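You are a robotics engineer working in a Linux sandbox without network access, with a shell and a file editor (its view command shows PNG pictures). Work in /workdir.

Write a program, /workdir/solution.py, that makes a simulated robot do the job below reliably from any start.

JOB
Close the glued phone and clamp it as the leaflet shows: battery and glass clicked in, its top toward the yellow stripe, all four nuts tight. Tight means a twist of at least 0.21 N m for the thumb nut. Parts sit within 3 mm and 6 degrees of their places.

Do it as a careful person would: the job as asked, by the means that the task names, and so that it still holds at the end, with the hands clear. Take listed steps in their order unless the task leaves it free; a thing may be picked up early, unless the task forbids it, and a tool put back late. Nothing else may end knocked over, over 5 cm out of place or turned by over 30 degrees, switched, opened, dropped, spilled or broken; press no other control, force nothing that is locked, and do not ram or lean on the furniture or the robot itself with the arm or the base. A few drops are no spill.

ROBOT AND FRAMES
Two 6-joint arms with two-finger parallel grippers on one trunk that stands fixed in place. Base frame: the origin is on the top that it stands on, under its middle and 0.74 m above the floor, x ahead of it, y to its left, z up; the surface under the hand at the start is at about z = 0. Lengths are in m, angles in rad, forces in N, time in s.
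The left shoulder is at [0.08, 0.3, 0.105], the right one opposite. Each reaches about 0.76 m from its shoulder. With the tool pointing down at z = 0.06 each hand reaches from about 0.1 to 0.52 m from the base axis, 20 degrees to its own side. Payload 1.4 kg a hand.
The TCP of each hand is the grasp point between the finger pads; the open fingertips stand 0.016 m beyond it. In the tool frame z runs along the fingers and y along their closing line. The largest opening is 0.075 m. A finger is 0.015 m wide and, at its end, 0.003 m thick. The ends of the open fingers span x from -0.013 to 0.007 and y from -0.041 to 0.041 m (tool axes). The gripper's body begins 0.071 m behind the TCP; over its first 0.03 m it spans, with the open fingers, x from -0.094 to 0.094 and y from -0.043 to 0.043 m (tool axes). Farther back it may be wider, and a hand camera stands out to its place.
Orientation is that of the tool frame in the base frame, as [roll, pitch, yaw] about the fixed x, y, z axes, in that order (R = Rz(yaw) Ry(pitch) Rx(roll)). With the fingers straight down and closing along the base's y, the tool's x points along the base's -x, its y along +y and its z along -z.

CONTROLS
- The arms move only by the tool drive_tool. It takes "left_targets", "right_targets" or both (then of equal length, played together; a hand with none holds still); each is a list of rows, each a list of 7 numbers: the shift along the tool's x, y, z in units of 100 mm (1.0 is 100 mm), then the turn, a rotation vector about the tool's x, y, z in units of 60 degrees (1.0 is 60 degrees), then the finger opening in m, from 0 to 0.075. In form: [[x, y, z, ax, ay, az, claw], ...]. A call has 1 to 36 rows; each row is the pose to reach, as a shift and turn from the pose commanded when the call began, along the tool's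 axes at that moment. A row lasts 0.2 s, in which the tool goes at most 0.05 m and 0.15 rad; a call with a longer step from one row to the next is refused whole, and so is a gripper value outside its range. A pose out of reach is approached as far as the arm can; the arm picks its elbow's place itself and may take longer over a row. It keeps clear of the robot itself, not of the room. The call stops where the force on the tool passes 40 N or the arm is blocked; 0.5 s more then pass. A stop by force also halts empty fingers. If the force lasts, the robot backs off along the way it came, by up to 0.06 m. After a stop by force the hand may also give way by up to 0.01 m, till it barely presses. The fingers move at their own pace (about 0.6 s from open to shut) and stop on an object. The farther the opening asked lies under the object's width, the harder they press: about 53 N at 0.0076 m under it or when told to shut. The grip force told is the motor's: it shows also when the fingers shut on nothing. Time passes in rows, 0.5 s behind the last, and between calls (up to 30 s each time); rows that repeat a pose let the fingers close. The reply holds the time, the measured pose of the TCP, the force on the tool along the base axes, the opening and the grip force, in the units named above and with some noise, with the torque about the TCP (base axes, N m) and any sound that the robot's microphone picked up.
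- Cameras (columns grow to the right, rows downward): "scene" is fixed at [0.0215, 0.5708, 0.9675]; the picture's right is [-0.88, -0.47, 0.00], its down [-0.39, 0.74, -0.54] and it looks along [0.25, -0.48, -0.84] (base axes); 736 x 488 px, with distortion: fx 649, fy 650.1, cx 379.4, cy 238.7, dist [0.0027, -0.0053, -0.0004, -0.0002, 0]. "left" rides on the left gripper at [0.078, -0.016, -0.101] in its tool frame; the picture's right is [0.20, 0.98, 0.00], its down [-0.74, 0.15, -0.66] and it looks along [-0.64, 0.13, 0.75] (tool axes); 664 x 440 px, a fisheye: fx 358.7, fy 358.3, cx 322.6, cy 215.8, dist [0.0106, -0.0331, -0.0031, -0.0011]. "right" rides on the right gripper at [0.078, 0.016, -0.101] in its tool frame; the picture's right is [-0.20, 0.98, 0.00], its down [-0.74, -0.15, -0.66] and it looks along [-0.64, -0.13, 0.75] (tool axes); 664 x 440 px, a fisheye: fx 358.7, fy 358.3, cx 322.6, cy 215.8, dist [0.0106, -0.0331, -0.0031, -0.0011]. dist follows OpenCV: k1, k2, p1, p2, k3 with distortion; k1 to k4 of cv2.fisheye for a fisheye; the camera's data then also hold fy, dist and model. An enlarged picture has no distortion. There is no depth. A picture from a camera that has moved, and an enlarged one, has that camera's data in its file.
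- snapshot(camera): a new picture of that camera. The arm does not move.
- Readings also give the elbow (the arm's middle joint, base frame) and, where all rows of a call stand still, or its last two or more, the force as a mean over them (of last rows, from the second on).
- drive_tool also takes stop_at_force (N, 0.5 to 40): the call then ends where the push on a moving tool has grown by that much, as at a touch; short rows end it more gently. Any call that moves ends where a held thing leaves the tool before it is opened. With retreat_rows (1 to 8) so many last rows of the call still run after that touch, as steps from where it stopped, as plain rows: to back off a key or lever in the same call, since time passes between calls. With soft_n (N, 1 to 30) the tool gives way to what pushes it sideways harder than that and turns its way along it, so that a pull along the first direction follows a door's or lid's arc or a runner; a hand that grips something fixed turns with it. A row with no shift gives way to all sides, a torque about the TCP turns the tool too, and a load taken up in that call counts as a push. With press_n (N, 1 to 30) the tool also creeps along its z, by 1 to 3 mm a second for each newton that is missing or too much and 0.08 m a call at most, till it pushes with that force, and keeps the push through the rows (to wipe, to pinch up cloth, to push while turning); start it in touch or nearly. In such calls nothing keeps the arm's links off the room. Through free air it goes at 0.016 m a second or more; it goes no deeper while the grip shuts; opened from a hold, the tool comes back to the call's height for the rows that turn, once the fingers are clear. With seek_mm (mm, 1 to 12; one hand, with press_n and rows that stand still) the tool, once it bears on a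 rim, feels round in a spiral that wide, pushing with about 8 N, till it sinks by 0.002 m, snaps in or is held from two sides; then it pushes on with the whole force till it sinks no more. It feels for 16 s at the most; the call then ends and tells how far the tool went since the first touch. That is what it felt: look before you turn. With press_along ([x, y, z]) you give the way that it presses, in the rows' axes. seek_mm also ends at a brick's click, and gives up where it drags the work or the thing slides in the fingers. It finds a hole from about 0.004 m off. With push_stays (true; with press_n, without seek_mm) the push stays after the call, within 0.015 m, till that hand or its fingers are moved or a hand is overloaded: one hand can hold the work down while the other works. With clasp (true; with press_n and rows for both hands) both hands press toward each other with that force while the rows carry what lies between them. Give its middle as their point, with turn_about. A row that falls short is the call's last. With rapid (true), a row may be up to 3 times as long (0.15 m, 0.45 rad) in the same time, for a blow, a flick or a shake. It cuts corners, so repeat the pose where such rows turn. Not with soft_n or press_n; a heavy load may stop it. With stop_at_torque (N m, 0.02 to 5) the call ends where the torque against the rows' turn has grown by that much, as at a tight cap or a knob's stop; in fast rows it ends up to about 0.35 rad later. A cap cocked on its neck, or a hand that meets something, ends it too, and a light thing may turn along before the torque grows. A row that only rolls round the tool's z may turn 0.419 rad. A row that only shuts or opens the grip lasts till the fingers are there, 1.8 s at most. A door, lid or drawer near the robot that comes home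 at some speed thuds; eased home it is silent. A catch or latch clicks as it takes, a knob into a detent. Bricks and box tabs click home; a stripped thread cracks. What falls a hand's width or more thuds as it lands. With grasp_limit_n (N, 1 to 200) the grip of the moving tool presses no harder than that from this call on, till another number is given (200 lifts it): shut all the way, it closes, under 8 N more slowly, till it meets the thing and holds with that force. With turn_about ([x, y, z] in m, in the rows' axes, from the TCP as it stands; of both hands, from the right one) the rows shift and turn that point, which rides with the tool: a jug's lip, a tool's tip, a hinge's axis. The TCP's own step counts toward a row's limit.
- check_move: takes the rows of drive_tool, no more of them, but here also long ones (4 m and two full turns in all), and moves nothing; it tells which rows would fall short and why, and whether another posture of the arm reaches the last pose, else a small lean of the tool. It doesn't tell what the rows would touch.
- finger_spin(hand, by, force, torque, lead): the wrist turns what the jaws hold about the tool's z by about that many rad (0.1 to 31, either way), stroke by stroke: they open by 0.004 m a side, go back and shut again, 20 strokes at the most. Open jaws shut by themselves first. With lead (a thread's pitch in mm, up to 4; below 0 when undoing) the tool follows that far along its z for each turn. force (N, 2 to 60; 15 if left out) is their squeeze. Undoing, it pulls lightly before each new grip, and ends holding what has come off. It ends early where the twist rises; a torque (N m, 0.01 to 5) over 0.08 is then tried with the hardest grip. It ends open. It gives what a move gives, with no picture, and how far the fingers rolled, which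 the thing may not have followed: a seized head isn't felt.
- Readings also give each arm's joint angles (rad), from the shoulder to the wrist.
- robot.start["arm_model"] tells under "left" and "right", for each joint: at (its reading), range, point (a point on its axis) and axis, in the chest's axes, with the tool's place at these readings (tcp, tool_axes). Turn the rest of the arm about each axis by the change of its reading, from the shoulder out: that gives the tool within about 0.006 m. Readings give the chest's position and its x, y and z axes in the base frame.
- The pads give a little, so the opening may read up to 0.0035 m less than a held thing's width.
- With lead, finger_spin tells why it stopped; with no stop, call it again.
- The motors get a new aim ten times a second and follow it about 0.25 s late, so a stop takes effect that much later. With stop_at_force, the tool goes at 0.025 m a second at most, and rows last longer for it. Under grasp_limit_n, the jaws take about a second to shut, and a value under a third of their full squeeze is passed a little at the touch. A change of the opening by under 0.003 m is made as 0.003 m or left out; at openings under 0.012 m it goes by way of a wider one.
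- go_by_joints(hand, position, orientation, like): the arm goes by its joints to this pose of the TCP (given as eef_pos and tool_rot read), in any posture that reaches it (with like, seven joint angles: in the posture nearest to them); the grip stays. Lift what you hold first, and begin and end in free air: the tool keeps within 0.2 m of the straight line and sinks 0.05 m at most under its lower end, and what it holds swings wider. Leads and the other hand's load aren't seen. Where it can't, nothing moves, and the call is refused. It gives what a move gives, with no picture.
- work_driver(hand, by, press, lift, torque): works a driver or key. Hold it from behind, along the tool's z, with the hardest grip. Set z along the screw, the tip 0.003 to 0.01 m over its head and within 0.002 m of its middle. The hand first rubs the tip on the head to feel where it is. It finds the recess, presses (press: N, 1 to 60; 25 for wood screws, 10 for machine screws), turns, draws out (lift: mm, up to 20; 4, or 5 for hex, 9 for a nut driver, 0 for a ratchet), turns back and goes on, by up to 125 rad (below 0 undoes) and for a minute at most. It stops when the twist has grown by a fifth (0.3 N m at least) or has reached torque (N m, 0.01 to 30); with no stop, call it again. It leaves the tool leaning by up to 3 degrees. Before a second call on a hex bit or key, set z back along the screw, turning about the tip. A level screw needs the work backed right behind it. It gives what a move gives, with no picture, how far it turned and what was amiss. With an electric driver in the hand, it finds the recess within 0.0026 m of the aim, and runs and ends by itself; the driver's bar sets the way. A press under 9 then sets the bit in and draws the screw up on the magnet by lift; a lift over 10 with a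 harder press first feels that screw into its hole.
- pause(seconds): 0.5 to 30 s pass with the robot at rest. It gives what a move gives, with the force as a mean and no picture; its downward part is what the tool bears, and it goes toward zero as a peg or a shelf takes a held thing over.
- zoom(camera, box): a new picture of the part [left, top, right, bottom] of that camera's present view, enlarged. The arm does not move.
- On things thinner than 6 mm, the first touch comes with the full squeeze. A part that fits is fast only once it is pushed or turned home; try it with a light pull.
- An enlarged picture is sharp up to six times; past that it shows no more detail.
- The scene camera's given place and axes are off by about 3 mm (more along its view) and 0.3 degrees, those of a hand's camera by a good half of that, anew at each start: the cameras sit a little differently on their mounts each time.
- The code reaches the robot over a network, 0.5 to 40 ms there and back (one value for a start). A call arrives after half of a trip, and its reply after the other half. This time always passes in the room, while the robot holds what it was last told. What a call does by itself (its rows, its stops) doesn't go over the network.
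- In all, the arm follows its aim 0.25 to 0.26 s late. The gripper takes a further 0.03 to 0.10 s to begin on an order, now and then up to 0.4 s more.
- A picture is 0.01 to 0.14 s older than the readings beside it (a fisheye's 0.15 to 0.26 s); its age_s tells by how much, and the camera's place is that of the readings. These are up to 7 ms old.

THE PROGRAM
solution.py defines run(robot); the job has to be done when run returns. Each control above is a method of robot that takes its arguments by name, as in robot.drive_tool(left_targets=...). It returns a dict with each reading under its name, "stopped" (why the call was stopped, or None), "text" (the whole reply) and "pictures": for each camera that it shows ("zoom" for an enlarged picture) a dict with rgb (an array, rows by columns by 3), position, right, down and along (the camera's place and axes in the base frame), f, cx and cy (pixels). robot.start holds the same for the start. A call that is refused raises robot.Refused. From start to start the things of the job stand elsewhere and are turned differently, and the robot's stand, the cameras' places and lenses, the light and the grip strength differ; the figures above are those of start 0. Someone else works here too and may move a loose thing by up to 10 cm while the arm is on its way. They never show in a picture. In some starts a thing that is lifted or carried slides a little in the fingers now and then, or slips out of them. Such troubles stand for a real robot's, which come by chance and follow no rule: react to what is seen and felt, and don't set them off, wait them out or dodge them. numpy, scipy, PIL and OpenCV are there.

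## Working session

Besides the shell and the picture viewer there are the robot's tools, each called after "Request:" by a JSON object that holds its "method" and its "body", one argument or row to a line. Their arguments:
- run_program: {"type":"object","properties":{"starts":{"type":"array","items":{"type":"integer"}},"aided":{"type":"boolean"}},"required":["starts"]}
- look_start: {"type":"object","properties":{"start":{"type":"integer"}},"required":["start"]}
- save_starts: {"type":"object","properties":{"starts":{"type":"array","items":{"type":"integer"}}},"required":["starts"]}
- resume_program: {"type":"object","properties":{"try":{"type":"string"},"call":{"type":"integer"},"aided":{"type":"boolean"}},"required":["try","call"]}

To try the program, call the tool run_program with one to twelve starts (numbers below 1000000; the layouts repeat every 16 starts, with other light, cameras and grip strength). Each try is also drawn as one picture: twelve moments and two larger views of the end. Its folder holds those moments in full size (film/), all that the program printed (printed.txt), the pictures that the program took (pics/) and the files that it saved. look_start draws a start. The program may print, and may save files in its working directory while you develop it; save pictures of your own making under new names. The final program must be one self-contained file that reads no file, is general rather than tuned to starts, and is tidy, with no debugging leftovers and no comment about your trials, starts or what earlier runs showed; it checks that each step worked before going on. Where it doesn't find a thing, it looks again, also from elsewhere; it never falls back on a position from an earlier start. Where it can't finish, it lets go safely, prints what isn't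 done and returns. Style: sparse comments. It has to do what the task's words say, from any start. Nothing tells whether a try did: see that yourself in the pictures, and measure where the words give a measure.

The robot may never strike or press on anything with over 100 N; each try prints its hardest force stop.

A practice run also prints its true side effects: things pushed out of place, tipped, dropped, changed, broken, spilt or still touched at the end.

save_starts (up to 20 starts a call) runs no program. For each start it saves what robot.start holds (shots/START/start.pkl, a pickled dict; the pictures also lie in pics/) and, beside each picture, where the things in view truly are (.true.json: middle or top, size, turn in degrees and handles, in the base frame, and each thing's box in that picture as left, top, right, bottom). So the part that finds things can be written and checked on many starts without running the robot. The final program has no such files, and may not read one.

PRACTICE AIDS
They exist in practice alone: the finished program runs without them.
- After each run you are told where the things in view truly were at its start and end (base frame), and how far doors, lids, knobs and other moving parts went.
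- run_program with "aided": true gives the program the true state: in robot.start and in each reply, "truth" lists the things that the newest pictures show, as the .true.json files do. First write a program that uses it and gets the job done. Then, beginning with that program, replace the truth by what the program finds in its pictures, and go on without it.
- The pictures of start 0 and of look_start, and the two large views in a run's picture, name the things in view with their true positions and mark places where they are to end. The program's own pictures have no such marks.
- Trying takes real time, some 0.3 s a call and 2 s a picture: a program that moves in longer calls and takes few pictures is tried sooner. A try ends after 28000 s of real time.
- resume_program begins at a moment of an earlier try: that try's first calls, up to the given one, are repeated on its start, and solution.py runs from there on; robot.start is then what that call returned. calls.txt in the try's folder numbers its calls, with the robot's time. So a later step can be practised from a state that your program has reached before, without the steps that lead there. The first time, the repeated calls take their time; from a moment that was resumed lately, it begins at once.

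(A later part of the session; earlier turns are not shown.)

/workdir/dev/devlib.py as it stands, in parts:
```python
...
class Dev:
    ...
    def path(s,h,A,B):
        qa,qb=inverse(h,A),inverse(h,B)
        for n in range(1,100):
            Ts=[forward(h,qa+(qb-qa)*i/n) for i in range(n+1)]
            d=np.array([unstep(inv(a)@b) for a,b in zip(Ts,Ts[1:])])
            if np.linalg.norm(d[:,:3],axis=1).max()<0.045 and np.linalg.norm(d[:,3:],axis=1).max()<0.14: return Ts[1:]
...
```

```bash
cd /workdir; cmp solution.py dev/final_v4.py && echo same; wc solution.py; python3 -m py_compile solution.py && echo ok; ls runs | tail -5
```

```text
same
  2300  14348 110339 solution.py
ok
036_start302
037_start302
038_start0
038_start111
tmp
```

Request:
{"method": "run_program", "body": {
  "starts": [312,313,314,315,316,317,318,319,320,321,322,323]
}}

```text
start 312: the program ran to its end; ended at 1432 s after 1210 calls; force stops 0; side effects: none; picture: runs/039_start312/film.png
truly, at the start (base frame, m): clamp base middle [0.205, -0.069, 0.03], turned -159.0 degrees; end cradle middle [0.231, 0.159, 0.011], turned 90.0 degrees; end cradle middle [0.198, -0.332, 0.011], turned -123.0 degrees; stop sleeve middle [0.275, 0.347, 0.014], turned 179.0 degrees; stop sleeve middle [0.231, 0.091, 0.014], turned -67.0 degrees; stop sleeve middle [0.323, -0.476, 0.014], turned -124.0 degrees; stop sleeve middle [0.205, -0.202, 0.014], turned -96.0 degrees; clamp bar middle [0.411, 0.372, 0.005], turned 28.0 degrees; clamp bar middle [0.213, -0.454, 0.005], turned 56.0 degrees; glued phone middle [0.415, 0.172, 0.016], turned -90.0 degrees; pressure pad middle [0.501, -0.02, 0.013], turned -90.0 degrees; thumb nut middle [0.354, 0.024, 0.008], turned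 29.0 degrees; thumb nut middle [0.368, -0.094, 0.008], turned -24.0 degrees; thumb nut middle [0.428, -0.045, 0.008], turned 172.0 degrees; thumb nut middle [0.473, -0.502, 0.008], turned 125.0 degrees; slim battery pack middle [0.379, -0.307, 0.014], turned -93.0 degrees
truly, at the end (base frame, m): clamp base middle [0.205, -0.069, 0.03], turned -159.0 degrees; end cradle middle [0.253, -0.051, 0.027], turned 20.0 degrees; end cradle middle [0.157, -0.087, 0.027], turned -159.0 degrees; stop sleeve middle [0.225, -0.004, 0.03], turned 111.0 degrees; stop sleeve middle [0.185, -0.135, 0.03], turned 58.0 degrees; stop sleeve middle [0.263, -0.105, 0.03], turned -154.0 degrees; stop sleeve middle [0.147, -0.033, 0.03], turned -16.0 degrees; clamp bar middle [0.245, -0.054, 0.049], turned -159.0 degrees; clamp bar middle [0.166, -0.084, 0.049], turned -159.0 degrees; glued phone middle [0.205, -0.069, 0.028], turned -160.0 degrees; pressure pad middle [0.205, -0.068, 0.047], turned -159.0 degrees; thumb nut middle [0.225, -0.003, 0.061], turned -97.0 degrees; thumb nut middle [0.185, -0.136, 0.061], turned -63.0 degrees; thumb nut middle [0.146, -0.033, 0.061], turned -39.0 degrees; thumb nut middle [0.264, -0.106, 0.061], turned -2.0 degrees; front glass middle [0.205, -0.069, 0.032], turned -159.0 degrees
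The phone is closed and clamped.

start 313: the program ran to its end; ended at 1519 s after 1254 calls; force stops 0; side effects: none; picture: runs/039_start313/film.png
truly, at the start (base frame, m): clamp base middle [0.418, -0.183, 0.03], turned 5.0 degrees; end cradle middle [0.151, 0.064, 0.011], turned -72.0 degrees; end cradle middle [0.228, -0.306, 0.011], turned -72.0 degrees; stop sleeve middle [0.281, 0.096, 0.014], turned 56.0 degrees; stop sleeve middle [0.224, 0.241, 0.014], turned -157.0 degrees; stop sleeve middle [0.172, -0.056, 0.014], turned 25.0 degrees; stop sleeve middle [0.25, -0.229, 0.014], turned -143.0 degrees; clamp bar middle [0.443, 0.239, 0.005], turned -130.0 degrees; clamp bar middle [0.379, -0.634, 0.005], turned -91.0 degrees; glued phone middle [0.379, 0.003, 0.016], turned -76.0 degrees; pressure pad middle [0.251, -0.431, 0.013], turned -34.0 degrees; thumb nut middle [0.242, -0.133, 0.008], turned 94.0 degrees; thumb nut middle [0.1, 0.13, 0.008], turned -18.0 degrees; thumb nut middle [0.096, -0.453, 0.008], turned 165.0 degrees; thumb nut middle [0.167, -0.529, 0.008], turned 105.0 degrees; slim battery pack middle [0.385, -0.43, 0.014], turned -98.0 degrees
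truly, at the end (base frame, m): clamp base middle [0.418, -0.183, 0.03], turned 5.0 degrees; end cradle middle [0.367, -0.188, 0.027], turned -175.0 degrees; end cradle middle [0.469, -0.18, 0.027], turned 5.0 degrees; stop sleeve middle [0.381, -0.242, 0.03], turned 1.0 degrees; stop sleeve middle [0.455, -0.126, 0.03], turned 134.0 degrees; stop sleeve middle [0.371, -0.132, 0.03], turned 90.0 degrees; stop sleeve middle [0.464, -0.234, 0.03], turned 116.0 degrees; clamp bar middle [0.459, -0.18, 0.049], turned -175.0 degrees; clamp bar middle [0.376, -0.186, 0.049], turned -176.0 degrees; glued phone middle [0.418, -0.184, 0.028], turned 5.0 degrees; pressure pad middle [0.419, -0.185, 0.047], turned 5.0 degrees; thumb nut middle [0.371, -0.132, 0.061], turned 76.0 degrees; thumb nut middle [0.465, -0.235, 0.061], turned 71.0 degrees; thumb nut middle [0.455, -0.125, 0.061], turned -77.0 degrees; thumb nut middle [0.381, -0.242, 0.061], turned 82.0 degrees; front glass middle [0.418, -0.184, 0.032], turned 5.0 degrees
The phone is closed and clamped.

start 314: the program ran to its end; ended at 1695 s after 1454 calls; force stops 0; side effects: none; picture: runs/039_start314/film.png
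truly, at the start (base frame, m): clamp base middle [0.358, 0.023, 0.03], turned -86.0 degrees; end cradle middle [0.25, 0.166, 0.011], turned 98.0 degrees; end cradle middle [0.515, 0.003, 0.011], turned 117.0 degrees; stop sleeve middle [0.13, 0.24, 0.014], turned 1.0 degrees; stop sleeve middle [0.464, 0.098, 0.014], turned 176.0 degrees; stop sleeve middle [0.242, 0.081, 0.014], turned -3.0 degrees; stop sleeve middle [0.221, -0.236, 0.014], turned -89.0 degrees; clamp bar middle [0.427, 0.502, 0.005], turned 80.0 degrees; clamp bar middle [0.354, -0.447, 0.005], turned 39.0 degrees; glued phone middle [0.392, 0.267, 0.016], turned -87.0 degrees; pressure pad middle [0.291, -0.395, 0.02], turned -91.0 degrees; thumb nut middle [0.196, 0.317, 0.008], turned -133.0 degrees; thumb nut middle [0.262, 0.29, 0.008], turned -102.0 degrees; thumb nut middle [0.233, 0.023, 0.008], turned -12.0 degrees; thumb nut middle [0.167, -0.03, 0.008], turned -160.0 degrees; slim battery pack middle [0.393, -0.191, 0.014], turned -98.0 degrees
truly, at the end (base frame, m): clamp base middle [0.357, 0.023, 0.03], turned -86.0 degrees; end cradle middle [0.354, 0.074, 0.027], turned 94.0 degrees; end cradle middle [0.361, -0.028, 0.027], turned -86.0 degrees; stop sleeve middle [0.3, 0.062, 0.03], turned 27.0 degrees; stop sleeve middle [0.409, 0.069, 0.03], turned 39.0 degrees; clamp bar middle [0.353, 0.065, 0.049], turned 94.0 degrees; clamp bar middle [0.36, -0.019, 0.049], turned 94.0 degrees; pressure pad middle [0.357, 0.022, 0.047], turned 94.0 degrees; thumb nut middle [0.415, -0.015, 0.061], turned 144.0 degrees; thumb nut middle [0.409, 0.069, 0.061], turned 129.0 degrees; thumb nut middle [0.305, -0.022, 0.061], turned -133.0 degrees; thumb nut middle [0.299, 0.061, 0.061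], turned 63.0 degrees; glass board middle [0.44, 0.27, 0.006], turned -87.0 degrees; pad board middle [0.447, -0.198, 0.006], turned -98.0 degrees
The phone is closed and clamped.

start 315: the program ran to its end; ended at 1583 s after 1352 calls; force stops 0; side effects: none; picture: runs/039_start315/film.png
truly, at the start (base frame, m): clamp base middle [0.388, -0.176, 0.03], turned -56.0 degrees; end cradle middle [0.171, -0.098, 0.011], turned 112.0 degrees; end cradle middle [0.185, -0.541, 0.011], turned -90.0 degrees; stop sleeve middle [0.237, -0.034, 0.014], turned 164.0 degrees; stop sleeve middle [0.383, 0.262, 0.014], turned -64.0 degrees; stop sleeve middle [0.284, -0.498, 0.014], turned -101.0 degrees; stop sleeve middle [0.268, -0.343, 0.014], turned -89.0 degrees; clamp bar middle [0.281, 0.246, 0.005], turned 180.0 degrees; clamp bar middle [0.132, -0.413, 0.005], turned 167.0 degrees; glued phone middle [0.398, 0.043, 0.016], turned -88.0 degrees; pressure pad middle [0.49, -0.519, 0.02], turned -90.0 degrees; thumb nut middle [0.543, 0.192, 0.008], turned -56.0 degrees; thumb nut middle [0.211, 0.118, 0.008], turned -85.0 degrees; thumb nut middle [0.203, -0.36, 0.008], turned 136.0 degrees; slim battery pack middle [0.377, -0.432, 0.014], turned -84.0 degrees; front glass middle [0.494, 0.046, 0.014], turned -88.0 degrees
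truly, at the end (base frame, m): clamp base middle [0.388, -0.177, 0.03], turned -55.0 degrees; end cradle middle [0.359, -0.134, 0.027], turned 124.0 degrees; end cradle middle [0.417, -0.219, 0.027], turned -56.0 degrees; stop sleeve middle [0.41, -0.111, 0.03], turned 92.0 degrees; stop sleeve middle [0.457, -0.18, 0.03], turned -59.0 degrees; stop sleeve middle [0.366, -0.242, 0.03], turned -83.0 degrees; stop sleeve middle [0.318, -0.173, 0.03], turned -112.0 degrees; clamp bar middle [0.365, -0.142, 0.049], turned 124.0 degrees; clamp bar middle [0.412, -0.211, 0.049], turned -56.0 degrees; glued phone middle [0.389, -0.177, 0.028], turned -56.0 degrees; pressure pad middle [0.387, -0.176, 0.047], turned -55.0 degrees; thumb nut middle [0.457, -0.18, 0.061], turned -133.0 degrees; thumb nut middle [0.319, -0.173, 0.061], turned 103.0 degrees; thumb nut middle [0.366, -0.242, 0.061], turned -101.0 degrees; thumb nut middle [0.409, -0.111, 0.061], turned 93.0 degrees; front glass middle [0.389, -0.177, 0.032], turned -56.0 degrees
The phone is closed and clamped.

start 316: the program ran to its end; ended at 1466 s after 1248 calls; force stops 0; side effects: none; picture: runs/039_start316/film.png
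truly, at the start (base frame, m): clamp base middle [0.317, -0.124, 0.03], turned 0.0 degrees; end cradle middle [0.47, -0.097, 0.011], turned -34.0 degrees; end cradle middle [0.477, -0.212, 0.011], turned -9.0 degrees; stop sleeve middle [0.263, -0.008, 0.014], turned -9.0 degrees; stop sleeve middle [0.182, 0.067, 0.014], turned -131.0 degrees; stop sleeve middle [0.226, -0.584, 0.014], turned 100.0 degrees; clamp bar middle [0.252, 0.115, 0.005], turned 174.0 degrees; clamp bar middle [0.341, -0.584, 0.005], turned 96.0 degrees; glued phone middle [0.363, 0.091, 0.016], turned -89.0 degrees; pressure pad middle [0.376, -0.484, 0.019], turned -82.0 degrees; thumb nut middle [0.081, -0.137, 0.008], turned 121.0 degrees; thumb nut middle [0.179, 0.218, 0.008], turned -131.0 degrees; thumb nut middle [0.319, -0.685, 0.008], turned 83.0 degrees; thumb nut middle [0.092, -0.513, 0.008], turned 44.0 degrees; slim battery pack middle [0.263, -0.354, 0.014], turned -102.0 degrees; front glass middle [0.459, 0.093, 0.014], turned -89.0 degrees
truly, at the end (base frame, m): clamp base middle [0.318, -0.124, 0.03], turned 0.0 degrees; end cradle middle [0.368, -0.125, 0.027], turned -1.0 degrees; end cradle middle [0.266, -0.124, 0.027], turned 180.0 degrees; stop sleeve middle [0.359, -0.179, 0.03], turned -10.0 degrees; stop sleeve middle [0.276, -0.069, 0.03], turned 172.0 degrees; stop sleeve middle [0.275, -0.179, 0.03], turned 110.0 degrees; stop sleeve middle [0.359, -0.07, 0.03], turned 26.0 degrees; clamp bar middle [0.359, -0.125, 0.049], turned 179.0 degrees; clamp bar middle [0.275, -0.123, 0.049], turned 180.0 degrees; glued phone middle [0.317, -0.124, 0.028], turned 0.0 degrees; pressure pad middle [0.318, -0.125, 0.047], turned -1.0 degrees; thumb nut middle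 [0.275, -0.179, 0.061], turned 23.0 degrees; thumb nut middle [0.36, -0.07, 0.061], turned 126.0 degrees; thumb nut middle [0.276, -0.069, 0.061], turned -114.0 degrees; thumb nut middle [0.359, -0.18, 0.061], turned -1.0 degrees; front glass middle [0.317, -0.124, 0.032], turned -1.0 degrees
The phone is closed and clamped.

start 317: the program ran to its end; ended at 1548 s after 1320 calls; force stops 0; side effects: none; picture: runs/039_start317/film.png
truly, at the start (base frame, m): clamp base middle [0.328, 0.017, 0.03], turned 19.0 degrees; end cradle middle [0.165, 0.409, 0.011], turned 81.0 degrees; end cradle middle [0.149, -0.315, 0.011], turned 170.0 degrees; stop sleeve middle [0.168, -0.086, 0.014], turned -51.0 degrees; stop sleeve middle [0.491, 0.015, 0.014], turned -7.0 degrees; stop sleeve middle [0.474, -0.043, 0.014], turned 40.0 degrees; stop sleeve middle [0.116, -0.113, 0.014], turned 161.0 degrees; clamp bar middle [0.434, 0.376, 0.005], turned -97.0 degrees; clamp bar middle [0.371, -0.441, 0.005], turned 85.0 degrees; glued phone middle [0.388, 0.25, 0.016], turned -99.0 degrees; pressure pad middle [0.474, -0.405, 0.013], turned -20.0 degrees; thumb nut middle [0.223, 0.276, 0.008], turned 0.0 degrees; thumb nut middle [0.312, 0.471, 0.008], turned 54.0 degrees; thumb nut middle [0.31, -0.341, 0.008], turned -149.0 degrees; thumb nut middle [0.233, -0.163, 0.008], turned -155.0 degrees; slim battery pack middle [0.377, -0.197, 0.014], turned -87.0 degrees
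truly, at the end (base frame, m): clamp base middle [0.329, 0.017, 0.03], turned 19.0 degrees; end cradle middle [0.377, 0.033, 0.027], turned 19.0 degrees; end cradle middle [0.281, 0.0, 0.027], turned -161.0 degrees; stop sleeve middle [0.307, -0.048, 0.03], turned 58.0 degrees; stop sleeve middle [0.351, 0.084, 0.03], turned -94.0 degrees; stop sleeve middle [0.387, -0.021, 0.03], turned 39.0 degrees; stop sleeve middle [0.271, 0.055, 0.03], turned 88.0 degrees; clamp bar middle [0.368, 0.03, 0.049], turned -161.0 degrees; clamp bar middle [0.289, 0.004, 0.049], turned -161.0 degrees; glued phone middle [0.329, 0.017, 0.028], turned 19.0 degrees; pressure pad middle [0.329, 0.018, 0.047], turned 19.0 degrees; thumb nut middle [0.351, 0.083, 0.061], turned -74.0 degrees; thumb nut middle [0.271, 0.056, 0.061], turned 26.0 degrees; thumb nut middle [0.307, -0.048, 0.061], turned -152.0 degrees; thumb nut middle [0.386, -0.021, 0.061], turned -156.0 degrees; front glass middle [0.329, 0.017, 0.032], turned 19.0 degrees
The phone is closed and clamped.

start 318: the program ran to its end; ended at 1555 s after 1307 calls; force stops 0; side effects: none; picture: runs/039_start318/film.png
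truly, at the start (base frame, m): clamp base middle [0.372, 0.115, 0.03], turned 85.0 degrees; end cradle middle [0.236, 0.134, 0.011], turned -64.0 degrees; end cradle middle [0.3, -0.052, 0.011], turned -94.0 degrees; stop sleeve middle [0.479, 0.569, 0.014], turned -5.0 degrees; stop sleeve middle [0.398, 0.535, 0.014], turned 109.0 degrees; stop sleeve middle [0.191, -0.116, 0.014], turned -32.0 degrees; stop sleeve middle [0.245, 0.059, 0.014], turned 156.0 degrees; clamp bar middle [0.239, 0.299, 0.005], turned 0.0 degrees; clamp bar middle [0.485, -0.276, 0.005], turned -116.0 degrees; glued phone middle [0.37, 0.366, 0.016], turned -77.0 degrees; pressure pad middle [0.32, -0.196, 0.016], turned 162.0 degrees; thumb nut middle [0.497, 0.089, 0.008], turned -94.0 degrees; thumb nut middle [0.185, 0.451, 0.008], turned -62.0 degrees; thumb nut middle [0.122, -0.026, 0.008], turned -52.0 degrees; thumb nut middle [0.22, -0.318, 0.008], turned -36.0 degrees; slim battery pack middle [0.406, -0.105, 0.014], turned -90.0 degrees
truly, at the end (base frame, m): clamp base middle [0.372, 0.115, 0.03], turned 85.0 degrees; end cradle middle [0.375, 0.166, 0.027], turned 85.0 degrees; end cradle middle [0.367, 0.064, 0.027], turned -95.0 degrees; stop sleeve middle [0.43, 0.152, 0.03], turned -163.0 degrees; stop sleeve middle [0.321, 0.161, 0.03], turned -35.0 degrees; stop sleeve middle [0.313, 0.078, 0.03], turned 47.0 degrees; clamp bar middle [0.369, 0.074, 0.049], turned -95.0 degrees; clamp bar middle [0.376, 0.157, 0.049], turned -94.0 degrees; glued phone middle [0.372, 0.116, 0.028], turned 85.0 degrees; pressure pad middle [0.371, 0.115, 0.047], turned -94.0 degrees; thumb nut middle [0.314, 0.078, 0.061], turned 98.0 degrees; thumb nut middle [0.43, 0.152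, 0.061], turned -174.0 degrees; thumb nut middle [0.321, 0.161, 0.061], turned 62.0 degrees; thumb nut middle [0.423, 0.069, 0.061], turned -65.0 degrees; front glass middle [0.372, 0.116, 0.032], turned 85.0 degrees; glass board middle [0.417, 0.376, 0.006], turned -77.0 degrees
The phone is closed and clamped.

start 319: the program ran to its end; ended at 1690 s after 1408 calls; force stops 0; side effects: none; picture: runs/039_start319/film.png
truly, at the start (base frame, m): clamp base middle [0.403, -0.057, 0.03], turned 126.0 degrees; end cradle middle [0.157, -0.073, 0.011], turned 156.0 degrees; end cradle middle [0.236, -0.338, 0.011], turned 110.0 degrees; stop sleeve middle [0.232, 0.143, 0.014], turned 34.0 degrees; stop sleeve middle [0.271, 0.275, 0.014], turned 48.0 degrees; stop sleeve middle [0.244, -0.021, 0.014], turned -174.0 degrees; stop sleeve middle [0.221, -0.155, 0.014], turned -110.0 degrees; clamp bar middle [0.487, 0.33, 0.005], turned 104.0 degrees; clamp bar middle [0.258, -0.52, 0.005], turned 55.0 degrees; glued phone middle [0.413, 0.165, 0.016], turned -90.0 degrees; pressure pad middle [0.438, -0.458, 0.013], turned -20.0 degrees; thumb nut middle [0.22, 0.305, 0.008], turned -147.0 degrees; thumb nut middle [0.323, -0.403, 0.008], turned 144.0 degrees; thumb nut middle [0.265, -0.223, 0.008], turned 104.0 degrees; slim battery pack middle [0.359, -0.276, 0.014], turned -90.0 degrees; front glass middle [0.509, 0.165, 0.014], turned -90.0 degrees
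truly, at the end (base frame, m): clamp base middle [0.403, -0.057, 0.03], turned 126.0 degrees; end cradle middle [0.373, -0.016, 0.027], turned 126.0 degrees; end cradle middle [0.433, -0.099, 0.027], turned -54.0 degrees; stop sleeve middle [0.424, 0.01, 0.03], turned -45.0 degrees; stop sleeve middle [0.473, -0.059, 0.03], turned -50.0 degrees; stop sleeve middle [0.383, -0.124, 0.03], turned -178.0 degrees; stop sleeve middle [0.334, -0.055, 0.03], turned -90.0 degrees; clamp bar middle [0.38, -0.023, 0.049], turned -54.0 degrees; clamp bar middle [0.428, -0.092, 0.049], turned 126.0 degrees; glued phone middle [0.402, -0.057, 0.028], turned 126.0 degrees; pressure pad middle [0.404, -0.058, 0.046], turned -54.0 degrees; thumb nut middle [0.473, -0.059, 0.061], turned -43.0 degrees; thumb nut middle [0.423, 0.009, 0.061], turned 116.0 degrees; thumb nut middle [0.334, -0.056, 0.061], turned -158.0 degrees; thumb nut middle [0.383, -0.124, 0.061], turned 79.0 degrees; front glass middle [0.402, -0.057, 0.032], turned 126.0 degrees
The phone is closed and clamped.

start 320: the program ran to its end; ended at 1709 s after 1384 calls; force stops 0; side effects: none; picture: runs/039_start320/film.png
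truly, at the start (base frame, m): clamp base middle [0.376, 0.03, 0.03], turned -90.0 degrees; end cradle middle [0.496, 0.082, 0.011], turned 13.0 degrees; end cradle middle [0.222, 0.094, 0.011], turned -105.0 degrees; stop sleeve middle [0.36, 0.38, 0.014], turned 50.0 degrees; stop sleeve middle [0.472, 0.464, 0.014], turned 61.0 degrees; stop sleeve middle [0.255, -0.178, 0.014], turned -89.0 degrees; stop sleeve middle [0.178, -0.176, 0.014], turned 157.0 degrees; clamp bar middle [0.601, 0.401, 0.005], turned -67.0 degrees; clamp bar middle [0.368, -0.428, 0.005], turned -69.0 degrees; glued phone middle [0.408, 0.26, 0.016], turned -88.0 degrees; pressure pad middle [0.516, -0.329, 0.013], turned -178.0 degrees; thumb nut middle [0.201, 0.297, 0.008], turned 78.0 degrees; thumb nut middle [0.152, -0.008, 0.008], turned 117.0 degrees; thumb nut middle [0.484, -0.071, 0.008], turned -132.0 degrees; thumb nut middle [0.259, -0.104, 0.008], turned -29.0 degrees; slim battery pack middle [0.396, -0.199, 0.014], turned -92.0 degrees
truly, at the end (base frame, m): clamp base middle [0.376, 0.03, 0.03], turned -90.0 degrees; end cradle middle [0.377, 0.081, 0.027], turned 90.0 degrees; end cradle middle [0.376, -0.021, 0.027], turned -90.0 degrees; stop sleeve middle [0.321, 0.072, 0.03], turned -101.0 degrees; stop sleeve middle [0.431, 0.072, 0.03], turned 48.0 degrees; stop sleeve middle [0.32, -0.012, 0.03], turned -105.0 degrees; stop sleeve middle [0.43, -0.013, 0.03], turned 81.0 degrees; clamp bar middle [0.375, 0.071, 0.049], turned -90.0 degrees; clamp bar middle [0.376, -0.011, 0.049], turned -90.0 degrees; glued phone middle [0.377, 0.031, 0.028], turned -90.0 degrees; pressure pad middle [0.377, 0.028, 0.047], turned -90.0 degrees; thumb nut middle [0.431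, 0.072, 0.061], turned 80.0 degrees; thumb nut middle [0.321, -0.012, 0.061], turned 12.0 degrees; thumb nut middle [0.431, -0.012, 0.061], turned -134.0 degrees; thumb nut middle [0.321, 0.072, 0.061], turned -167.0 degrees; front glass middle [0.377, 0.031, 0.032], turned -90.0 degrees
The phone is closed and clamped.

start 321: the program ran to its end; ended at 1606 s after 1354 calls; force stops 0; side effects: none; picture: runs/039_start321/film.png
truly, at the start (base frame, m): clamp base middle [0.39, -0.139, 0.03], turned 9.0 degrees; end cradle middle [0.183, 0.253, 0.011], turned -154.0 degrees; end cradle middle [0.175, -0.378, 0.011], turned -64.0 degrees; stop sleeve middle [0.126, -0.134, 0.014], turned 135.0 degrees; stop sleeve middle [0.315, 0.357, 0.014], turned -106.0 degrees; stop sleeve middle [0.21, -0.219, 0.014], turned 19.0 degrees; stop sleeve middle [0.223, -0.49, 0.014], turned 20.0 degrees; clamp bar middle [0.429, 0.275, 0.005], turned -119.0 degrees; clamp bar middle [0.293, -0.438, 0.005], turned 22.0 degrees; glued phone middle [0.308, 0.063, 0.016], turned -79.0 degrees; pressure pad middle [0.495, -0.511, 0.013], turned -146.0 degrees; thumb nut middle [0.195, -0.139, 0.008], turned 101.0 degrees; thumb nut middle [0.181, 0.057, 0.008], turned -110.0 degrees; thumb nut middle [0.274, -0.292, 0.008], turned -163.0 degrees; thumb nut middle [0.146, -0.208, 0.008], turned 109.0 degrees; slim battery pack middle [0.403, -0.354, 0.014], turned -90.0 degrees
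truly, at the end (base frame, m): clamp base middle [0.39, -0.139, 0.03], turned 9.0 degrees; end cradle middle [0.44, -0.13, 0.027], turned 10.0 degrees; end cradle middle [0.34, -0.147, 0.027], turned -171.0 degrees; stop sleeve middle [0.358, -0.201, 0.03], turned -127.0 degrees; stop sleeve middle [0.34, -0.091, 0.03], turned 88.0 degrees; stop sleeve middle [0.423, -0.078, 0.03], turned -58.0 degrees; stop sleeve middle [0.44, -0.187, 0.03], turned 122.0 degrees; clamp bar middle [0.431, -0.131, 0.049], turned -171.0 degrees; clamp bar middle [0.348, -0.146, 0.049], turned 9.0 degrees; glued phone middle [0.389, -0.138, 0.028], turned 10.0 degrees; pressure pad middle [0.39, -0.139, 0.047], turned -171.0 degrees; thumb nut middle [0.441, -0.186, 0.061], turned 29.0 degrees; thumb nut middle [0.358, -0.2, 0.061], turned 166.0 degrees; thumb nut middle [0.34, -0.091, 0.061], turned 129.0 degrees; thumb nut middle [0.423, -0.078, 0.061], turned -166.0 degrees; front glass middle [0.389, -0.138, 0.032], turned 9.0 degrees
The phone is closed and clamped.

start 322: the program ran to its end; ended at 1847 s after 1515 calls; force stops 0; side effects: none; picture: runs/039_start322/film.png
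truly, at the start (base frame, m): clamp base middle [0.438, -0.102, 0.03], turned 163.0 degrees; end cradle middle [0.234, 0.033, 0.011], turned -168.0 degrees; end cradle middle [0.154, -0.151, 0.011], turned -80.0 degrees; stop sleeve middle [0.374, 0.026, 0.014], turned 99.0 degrees; stop sleeve middle [0.61, 0.271, 0.014], turned -105.0 degrees; stop sleeve middle [0.127, -0.396, 0.014], turned -4.0 degrees; stop sleeve middle [0.162, -0.056, 0.014], turned 27.0 degrees; clamp bar middle [0.48, 0.381, 0.005], turned 37.0 degrees; clamp bar middle [0.32, -0.416, 0.005], turned -90.0 degrees; glued phone middle [0.39, 0.155, 0.016], turned -89.0 degrees; pressure pad middle [0.435, -0.486, 0.013], turned 34.0 degrees; thumb nut middle [0.279, -0.192, 0.008], turned -52.0 degrees; thumb nut middle [0.264, 0.212, 0.008], turned 122.0 degrees; thumb nut middle [0.174, -0.309, 0.008], turned -55.0 degrees; thumb nut middle [0.172, -0.507, 0.008], turned 18.0 degrees; slim battery pack middle [0.378, -0.303, 0.014], turned -89.0 degrees
truly, at the end (base frame, m): clamp base middle [0.437, -0.102, 0.03], turned 163.0 degrees; end cradle middle [0.388, -0.087, 0.027], turned 163.0 degrees; end cradle middle [0.486, -0.117, 0.027], turned -17.0 degrees; stop sleeve middle [0.462, -0.166, 0.03], turned 113.0 degrees; stop sleeve middle [0.413, -0.037, 0.03], turned 161.0 degrees; stop sleeve middle [0.495, -0.062, 0.03], turned -95.0 degrees; stop sleeve middle [0.381, -0.143, 0.03], turned -69.0 degrees; clamp bar middle [0.477, -0.115, 0.049], turned 162.0 degrees; clamp bar middle [0.398, -0.089, 0.049], turned -17.0 degrees; glued phone middle [0.436, -0.102, 0.028], turned 163.0 degrees; pressure pad middle [0.437, -0.102, 0.047], turned -17.0 degrees; thumb nut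 middle [0.462, -0.167, 0.061], turned -57.0 degrees; thumb nut middle [0.413, -0.037, 0.061], turned 59.0 degrees; thumb nut middle [0.494, -0.062, 0.061], turned -2.0 degrees; thumb nut middle [0.381, -0.142, 0.061], turned 114.0 degrees; front glass middle [0.436, -0.102, 0.032], turned 163.0 degrees
The phone is closed and clamped.

start 323: the program ran to its end; ended at 1891 s after 1607 calls; force stops 0; side effects: none; picture: runs/039_start323/film.png
truly, at the start (base frame, m): clamp base middle [0.409, 0.011, 0.03], turned 7.0 degrees; end cradle middle [0.203, 0.437, 0.011], turned -5.0 degrees; end cradle middle [0.253, 0.177, 0.011], turned 122.0 degrees; stop sleeve middle [0.365, 0.43, 0.014], turned 147.0 degrees; stop sleeve middle [0.456, 0.427, 0.014], turned -115.0 degrees; stop sleeve middle [0.292, -0.407, 0.014], turned 81.0 degrees; stop sleeve middle [0.226, -0.308, 0.014], turned 48.0 degrees; clamp bar middle [0.297, 0.558, 0.005], turned 155.0 degrees; clamp bar middle [0.167, -0.179, 0.005], turned -41.0 degrees; glued phone middle [0.384, 0.262, 0.016], turned -92.0 degrees; pressure pad middle [0.429, -0.412, 0.013], turned -113.0 degrees; thumb nut middle [0.264, -0.081, 0.008], turned -87.0 degrees; thumb nut middle [0.433, 0.127, 0.008], turned 129.0 degrees; thumb nut middle [0.201, 0.099, 0.008], turned 176.0 degrees; thumb nut middle [0.279, -0.331, 0.008], turned 35.0 degrees; slim battery pack middle [0.4, -0.234, 0.014], turned -81.0 degrees
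truly, at the end (base frame, m): clamp base middle [0.409, 0.011, 0.03], turned 7.0 degrees; end cradle middle [0.359, 0.004, 0.027], turned -173.0 degrees; end cradle middle [0.46, 0.017, 0.027], turned 7.0 degrees; stop sleeve middle [0.362, 0.06, 0.03], turned 155.0 degrees; stop sleeve middle [0.445, 0.069, 0.03], turned -31.0 degrees; stop sleeve middle [0.374, -0.048, 0.03], turned 12.0 degrees; stop sleeve middle [0.458, -0.04, 0.03], turned -15.0 degrees; clamp bar middle [0.367, 0.007, 0.049], turned 7.0 degrees; clamp bar middle [0.451, 0.016, 0.049], turned 7.0 degrees; glued phone middle [0.41, 0.011, 0.028], turned 7.0 degrees; pressure pad middle [0.409, 0.011, 0.047], turned -173.0 degrees; thumb nut middle [0.361, 0.061, 0.061], turned -153.0 degrees; thumb nut middle [0.457, -0.039, 0.061], turned -163.0 degrees; thumb nut middle [0.445, 0.07, 0.061], turned 130.0 degrees; thumb nut middle [0.374, -0.049, 0.061], turned 23.0 degrees; front glass middle [0.41, 0.011, 0.032], turned 7.0 degrees
The phone is closed and clamped.
```

```bash
cd /workdir; for s in $(seq 312 323); do awk -v s=$s 'BEGIN{printf "%s recover at:",s} {a[NR]=$4; k=NR-1; if($4=="pause"){ while(a[k]=="drive_tool") k--; if(a[k]!="check_move" && a[NR-1]=="drive_tool" || NR-k>3) printf " %d(%ds)",NR,$2}} END{print ""}' runs/039_start$s/calls.txt; cat runs/039_start$s/printed.txt | head -5; done; ls runs/039_start314 runs/039_start314/film
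```

```text
312 recover at:
The phone is closed and clamped.
313 recover at:
The phone is closed and clamped.
314 recover at:
The phone is closed and clamped.
315 recover at:
The phone is closed and clamped.
316 recover at:
The phone is closed and clamped.
317 recover at:
The phone is closed and clamped.
318 recover at:
The phone is closed and clamped.
319 recover at:
The phone is closed and clamped.
320 recover at:
The phone is closed and clamped.
321 recover at:
The phone is closed and clamped.
322 recover at:
The phone is closed and clamped.
323 recover at:
The phone is closed and clamped.
runs/039_start314:
calls.txt
film
film.png
pics
printed.txt
solution.py

runs/039_start314/film:
00_0s.png
01_48s.png
02_99s.png
03_162s.png
04_252s.png
05_385s.png
06_616s.png
07_759s.png
08_938s.png
09_1158s.png
10_1428s.png
11_1695s.png
```

View /workdir/runs/039_start314/film.png

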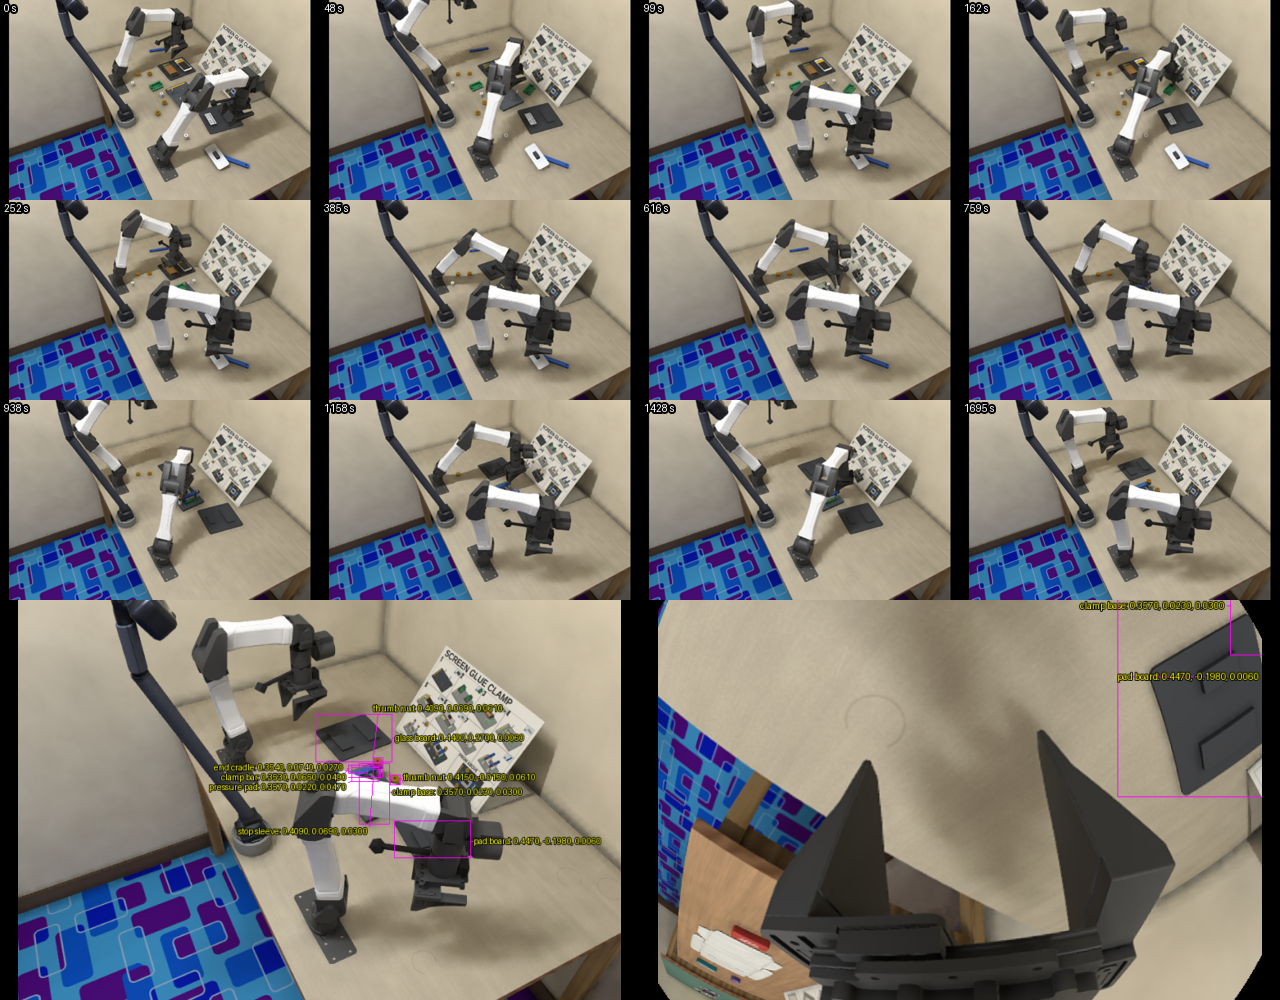

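```bash
cd /workdir; cat dev/contact.py; ls runs/039_start314/pics | grep png | wc -l; ls runs/039_start314/pics | grep png | tail -30; tail -20 runs/039_start314/calls.txt
```

```text
import sys, glob, os, json, cv2, numpy as np
run, a, b, n = sys.argv[1], int(sys.argv[2]), int(sys.argv[3]), int(sys.argv[4])
pat = sys.argv[5] if len(sys.argv) > 5 else 'left,right'
fs = [(int(os.path.basename(f).split('_')[0]), f) for p in pat.split(',') for f in glob.glob(f'runs/{run}/pics/*_{p}.png')]
fs = sorted(f for f in fs if a <= f[0] <= b)
if len(fs) > n:
    fs = [fs[int(i)] for i in np.linspace(0, len(fs) - 1, n)]
cols = 6 if n > 16 else 4 if n > 6 else 3
w = 1560 // cols; h = w * 2 // 3
tiles = []
for k, f in fs:
    im = cv2.resize(cv2.imread(f), (w, h), interpolation=cv2.INTER_AREA)
    cv2.putText(im, os.path.basename(f)[:-4], (3, 14), 0, 0.5, (0, 0, 0), 3); cv2.putText(im, os.path.basename(f)[:-4], (3, 14), 0, 0.5, (0, 255, 255), 1)
    tiles.append(im)
while len(tiles) % cols: tiles.append(np.zeros_like(tiles[0]))
cv2.imwrite('/tmp/a.png', np.vstack([np.hstack(tiles[i:i + cols]) for i in range(0, len(tiles), cols)]))
488
888_left.png
889_zoom.png
898_left.png
899_zoom.png
909_left.png
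910_zoom.png
915_left.png
916_zoom.png
925_left.png
926_zoom.png
948_left.png
949_zoom.png
956_right.png
957_zoom.png
959_zoom.png
962_zoom.png
969_right.png
970_zoom.png
972_right.png
973_zoom.png
980_right.png
981_zoom.png
983_right.png
984_zoom.png
989_right.png
990_zoom.png
992_right.png
993_zoom.png
998_right.png
999_zoom.png
1435 1669.5 s check_move
1436 1676.4 s drive_tool
1437 1677.4 s pause
1438 1677.4 s snapshot
1439 1678.6 s drive_tool
1440 1680.3 s drive_tool
1441 1680.3 s snapshot
1442 1680.3 s zoom
1443 1681.6 s drive_tool
1444 1682.7 s drive_tool
1445 1683.8 s drive_tool
1446 1685.0 s drive_tool
1447 1686.5 s drive_tool
1448 1687.6 s drive_tool
1449 1689.1 s drive_tool
1450 1690.6 s drive_tool
1451 1690.6 s snapshot
1452 1690.6 s zoom
1453 1691.6 s check_move
1454 1694.5 s drive_tool
```

```bash
cd /workdir; cat > /tmp/ends.py <<'E'
import glob, os, cv2, numpy as np, sys
tiles=[]
for s in range(312,324):
    fs=sorted((int(os.path.basename(f).split('_')[0]),f) for f in glob.glob(f'runs/039_start{s}/pics/*.png') if f.endswith('_left.png') or f.endswith('_right.png'))
    k,f=fs[-1]
    im=cv2.resize(cv2.imread(f),(520,345),interpolation=cv2.INTER_AREA)
    t=f'{s} {os.path.basename(f)[:-4]}'
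    cv2.putText(im,t,(3,16),0,0.6,(0,0,0),3);cv2.putText(im,t,(3,16),0,0.6,(0,255,255),1)
    tiles.append(im)
cv2.imwrite('/tmp/ends.png',np.vstack([np.hstack(tiles[i:i+3]) for i in range(0,12,3)]))
E
python3 /tmp/ends.py; python3 dev/contact.py 039_start314 300 1454 24
```

```text
(no output)
```

View /tmp/ends.png

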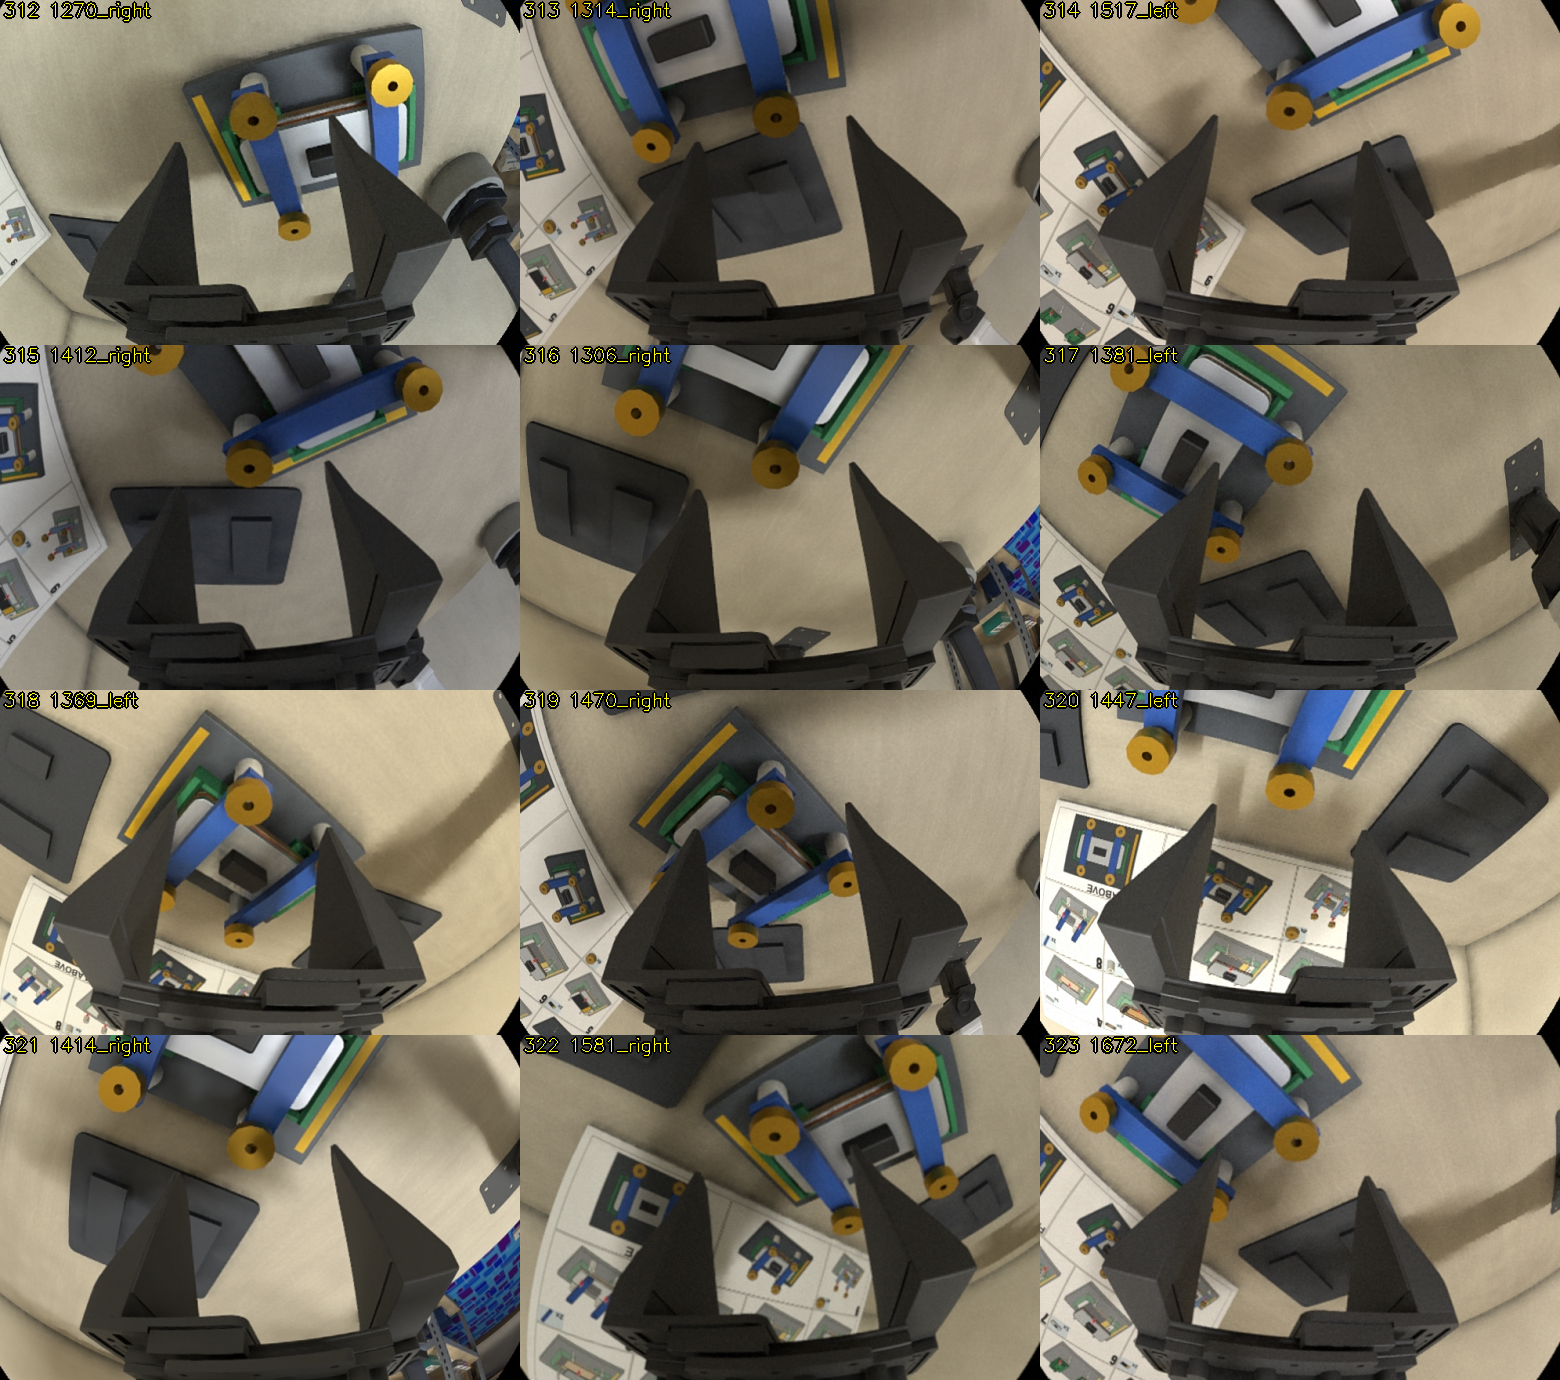

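View /tmp/a.png

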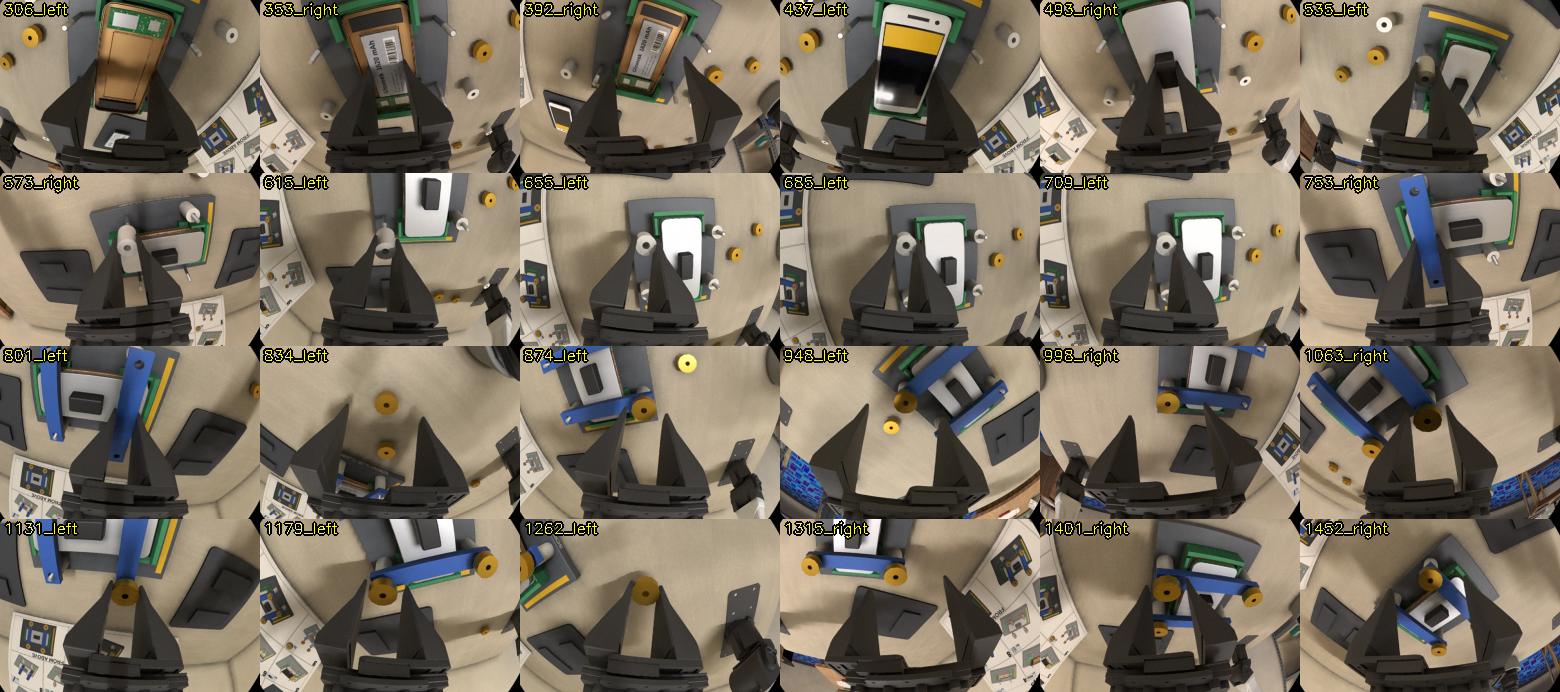

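```bash
cd /workdir; python3 dev/contact.py 039_start314 700 800 12; cp /tmp/a.png /tmp/a314.png; python3 dev/contact.py 039_start323 60 1680 48; cp /tmp/a.png /tmp/a323.png; python3 dev/contact.py 039_start322 60 1590 48; cp /tmp/a.png /tmp/a322.png; for s in $(seq 312 323); do echo -n "$s: "; awk '{c[$4]++} END{for(k in c) printf "%s=%d ",k,c[k]; print ""}' runs/039_start$s/calls.txt; done
```

```text
312: drive_tool=663 zoom=212 check_move=82 snapshot=188 go_by_joints=2 pause=63 
313: drive_tool=686 zoom=221 check_move=76 snapshot=198 go_by_joints=2 pause=71 
314: drive_tool=800 zoom=256 check_move=92 snapshot=229 go_by_joints=2 pause=75 
315: drive_tool=751 zoom=233 check_move=87 snapshot=207 go_by_joints=2 pause=72 
316: drive_tool=686 zoom=221 check_move=78 snapshot=189 go_by_joints=2 pause=72 
317: drive_tool=746 zoom=224 check_move=86 snapshot=197 go_by_joints=2 pause=65 
318: drive_tool=695 zoom=239 check_move=90 snapshot=200 go_by_joints=2 pause=81 
319: drive_tool=807 zoom=238 check_move=84 snapshot=210 go_by_joints=2 pause=67 
320: drive_tool=761 zoom=241 check_move=93 snapshot=211 go_by_joints=2 pause=76 
321: drive_tool=732 zoom=241 check_move=90 snapshot=208 go_by_joints=2 pause=81 
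322: drive_tool=901 zoom=244 check_move=82 snapshot=214 go_by_joints=2 pause=72 
323: drive_tool=930 zoom=269 check_move=86 snapshot=241 go_by_joints=2 pause=79 
```

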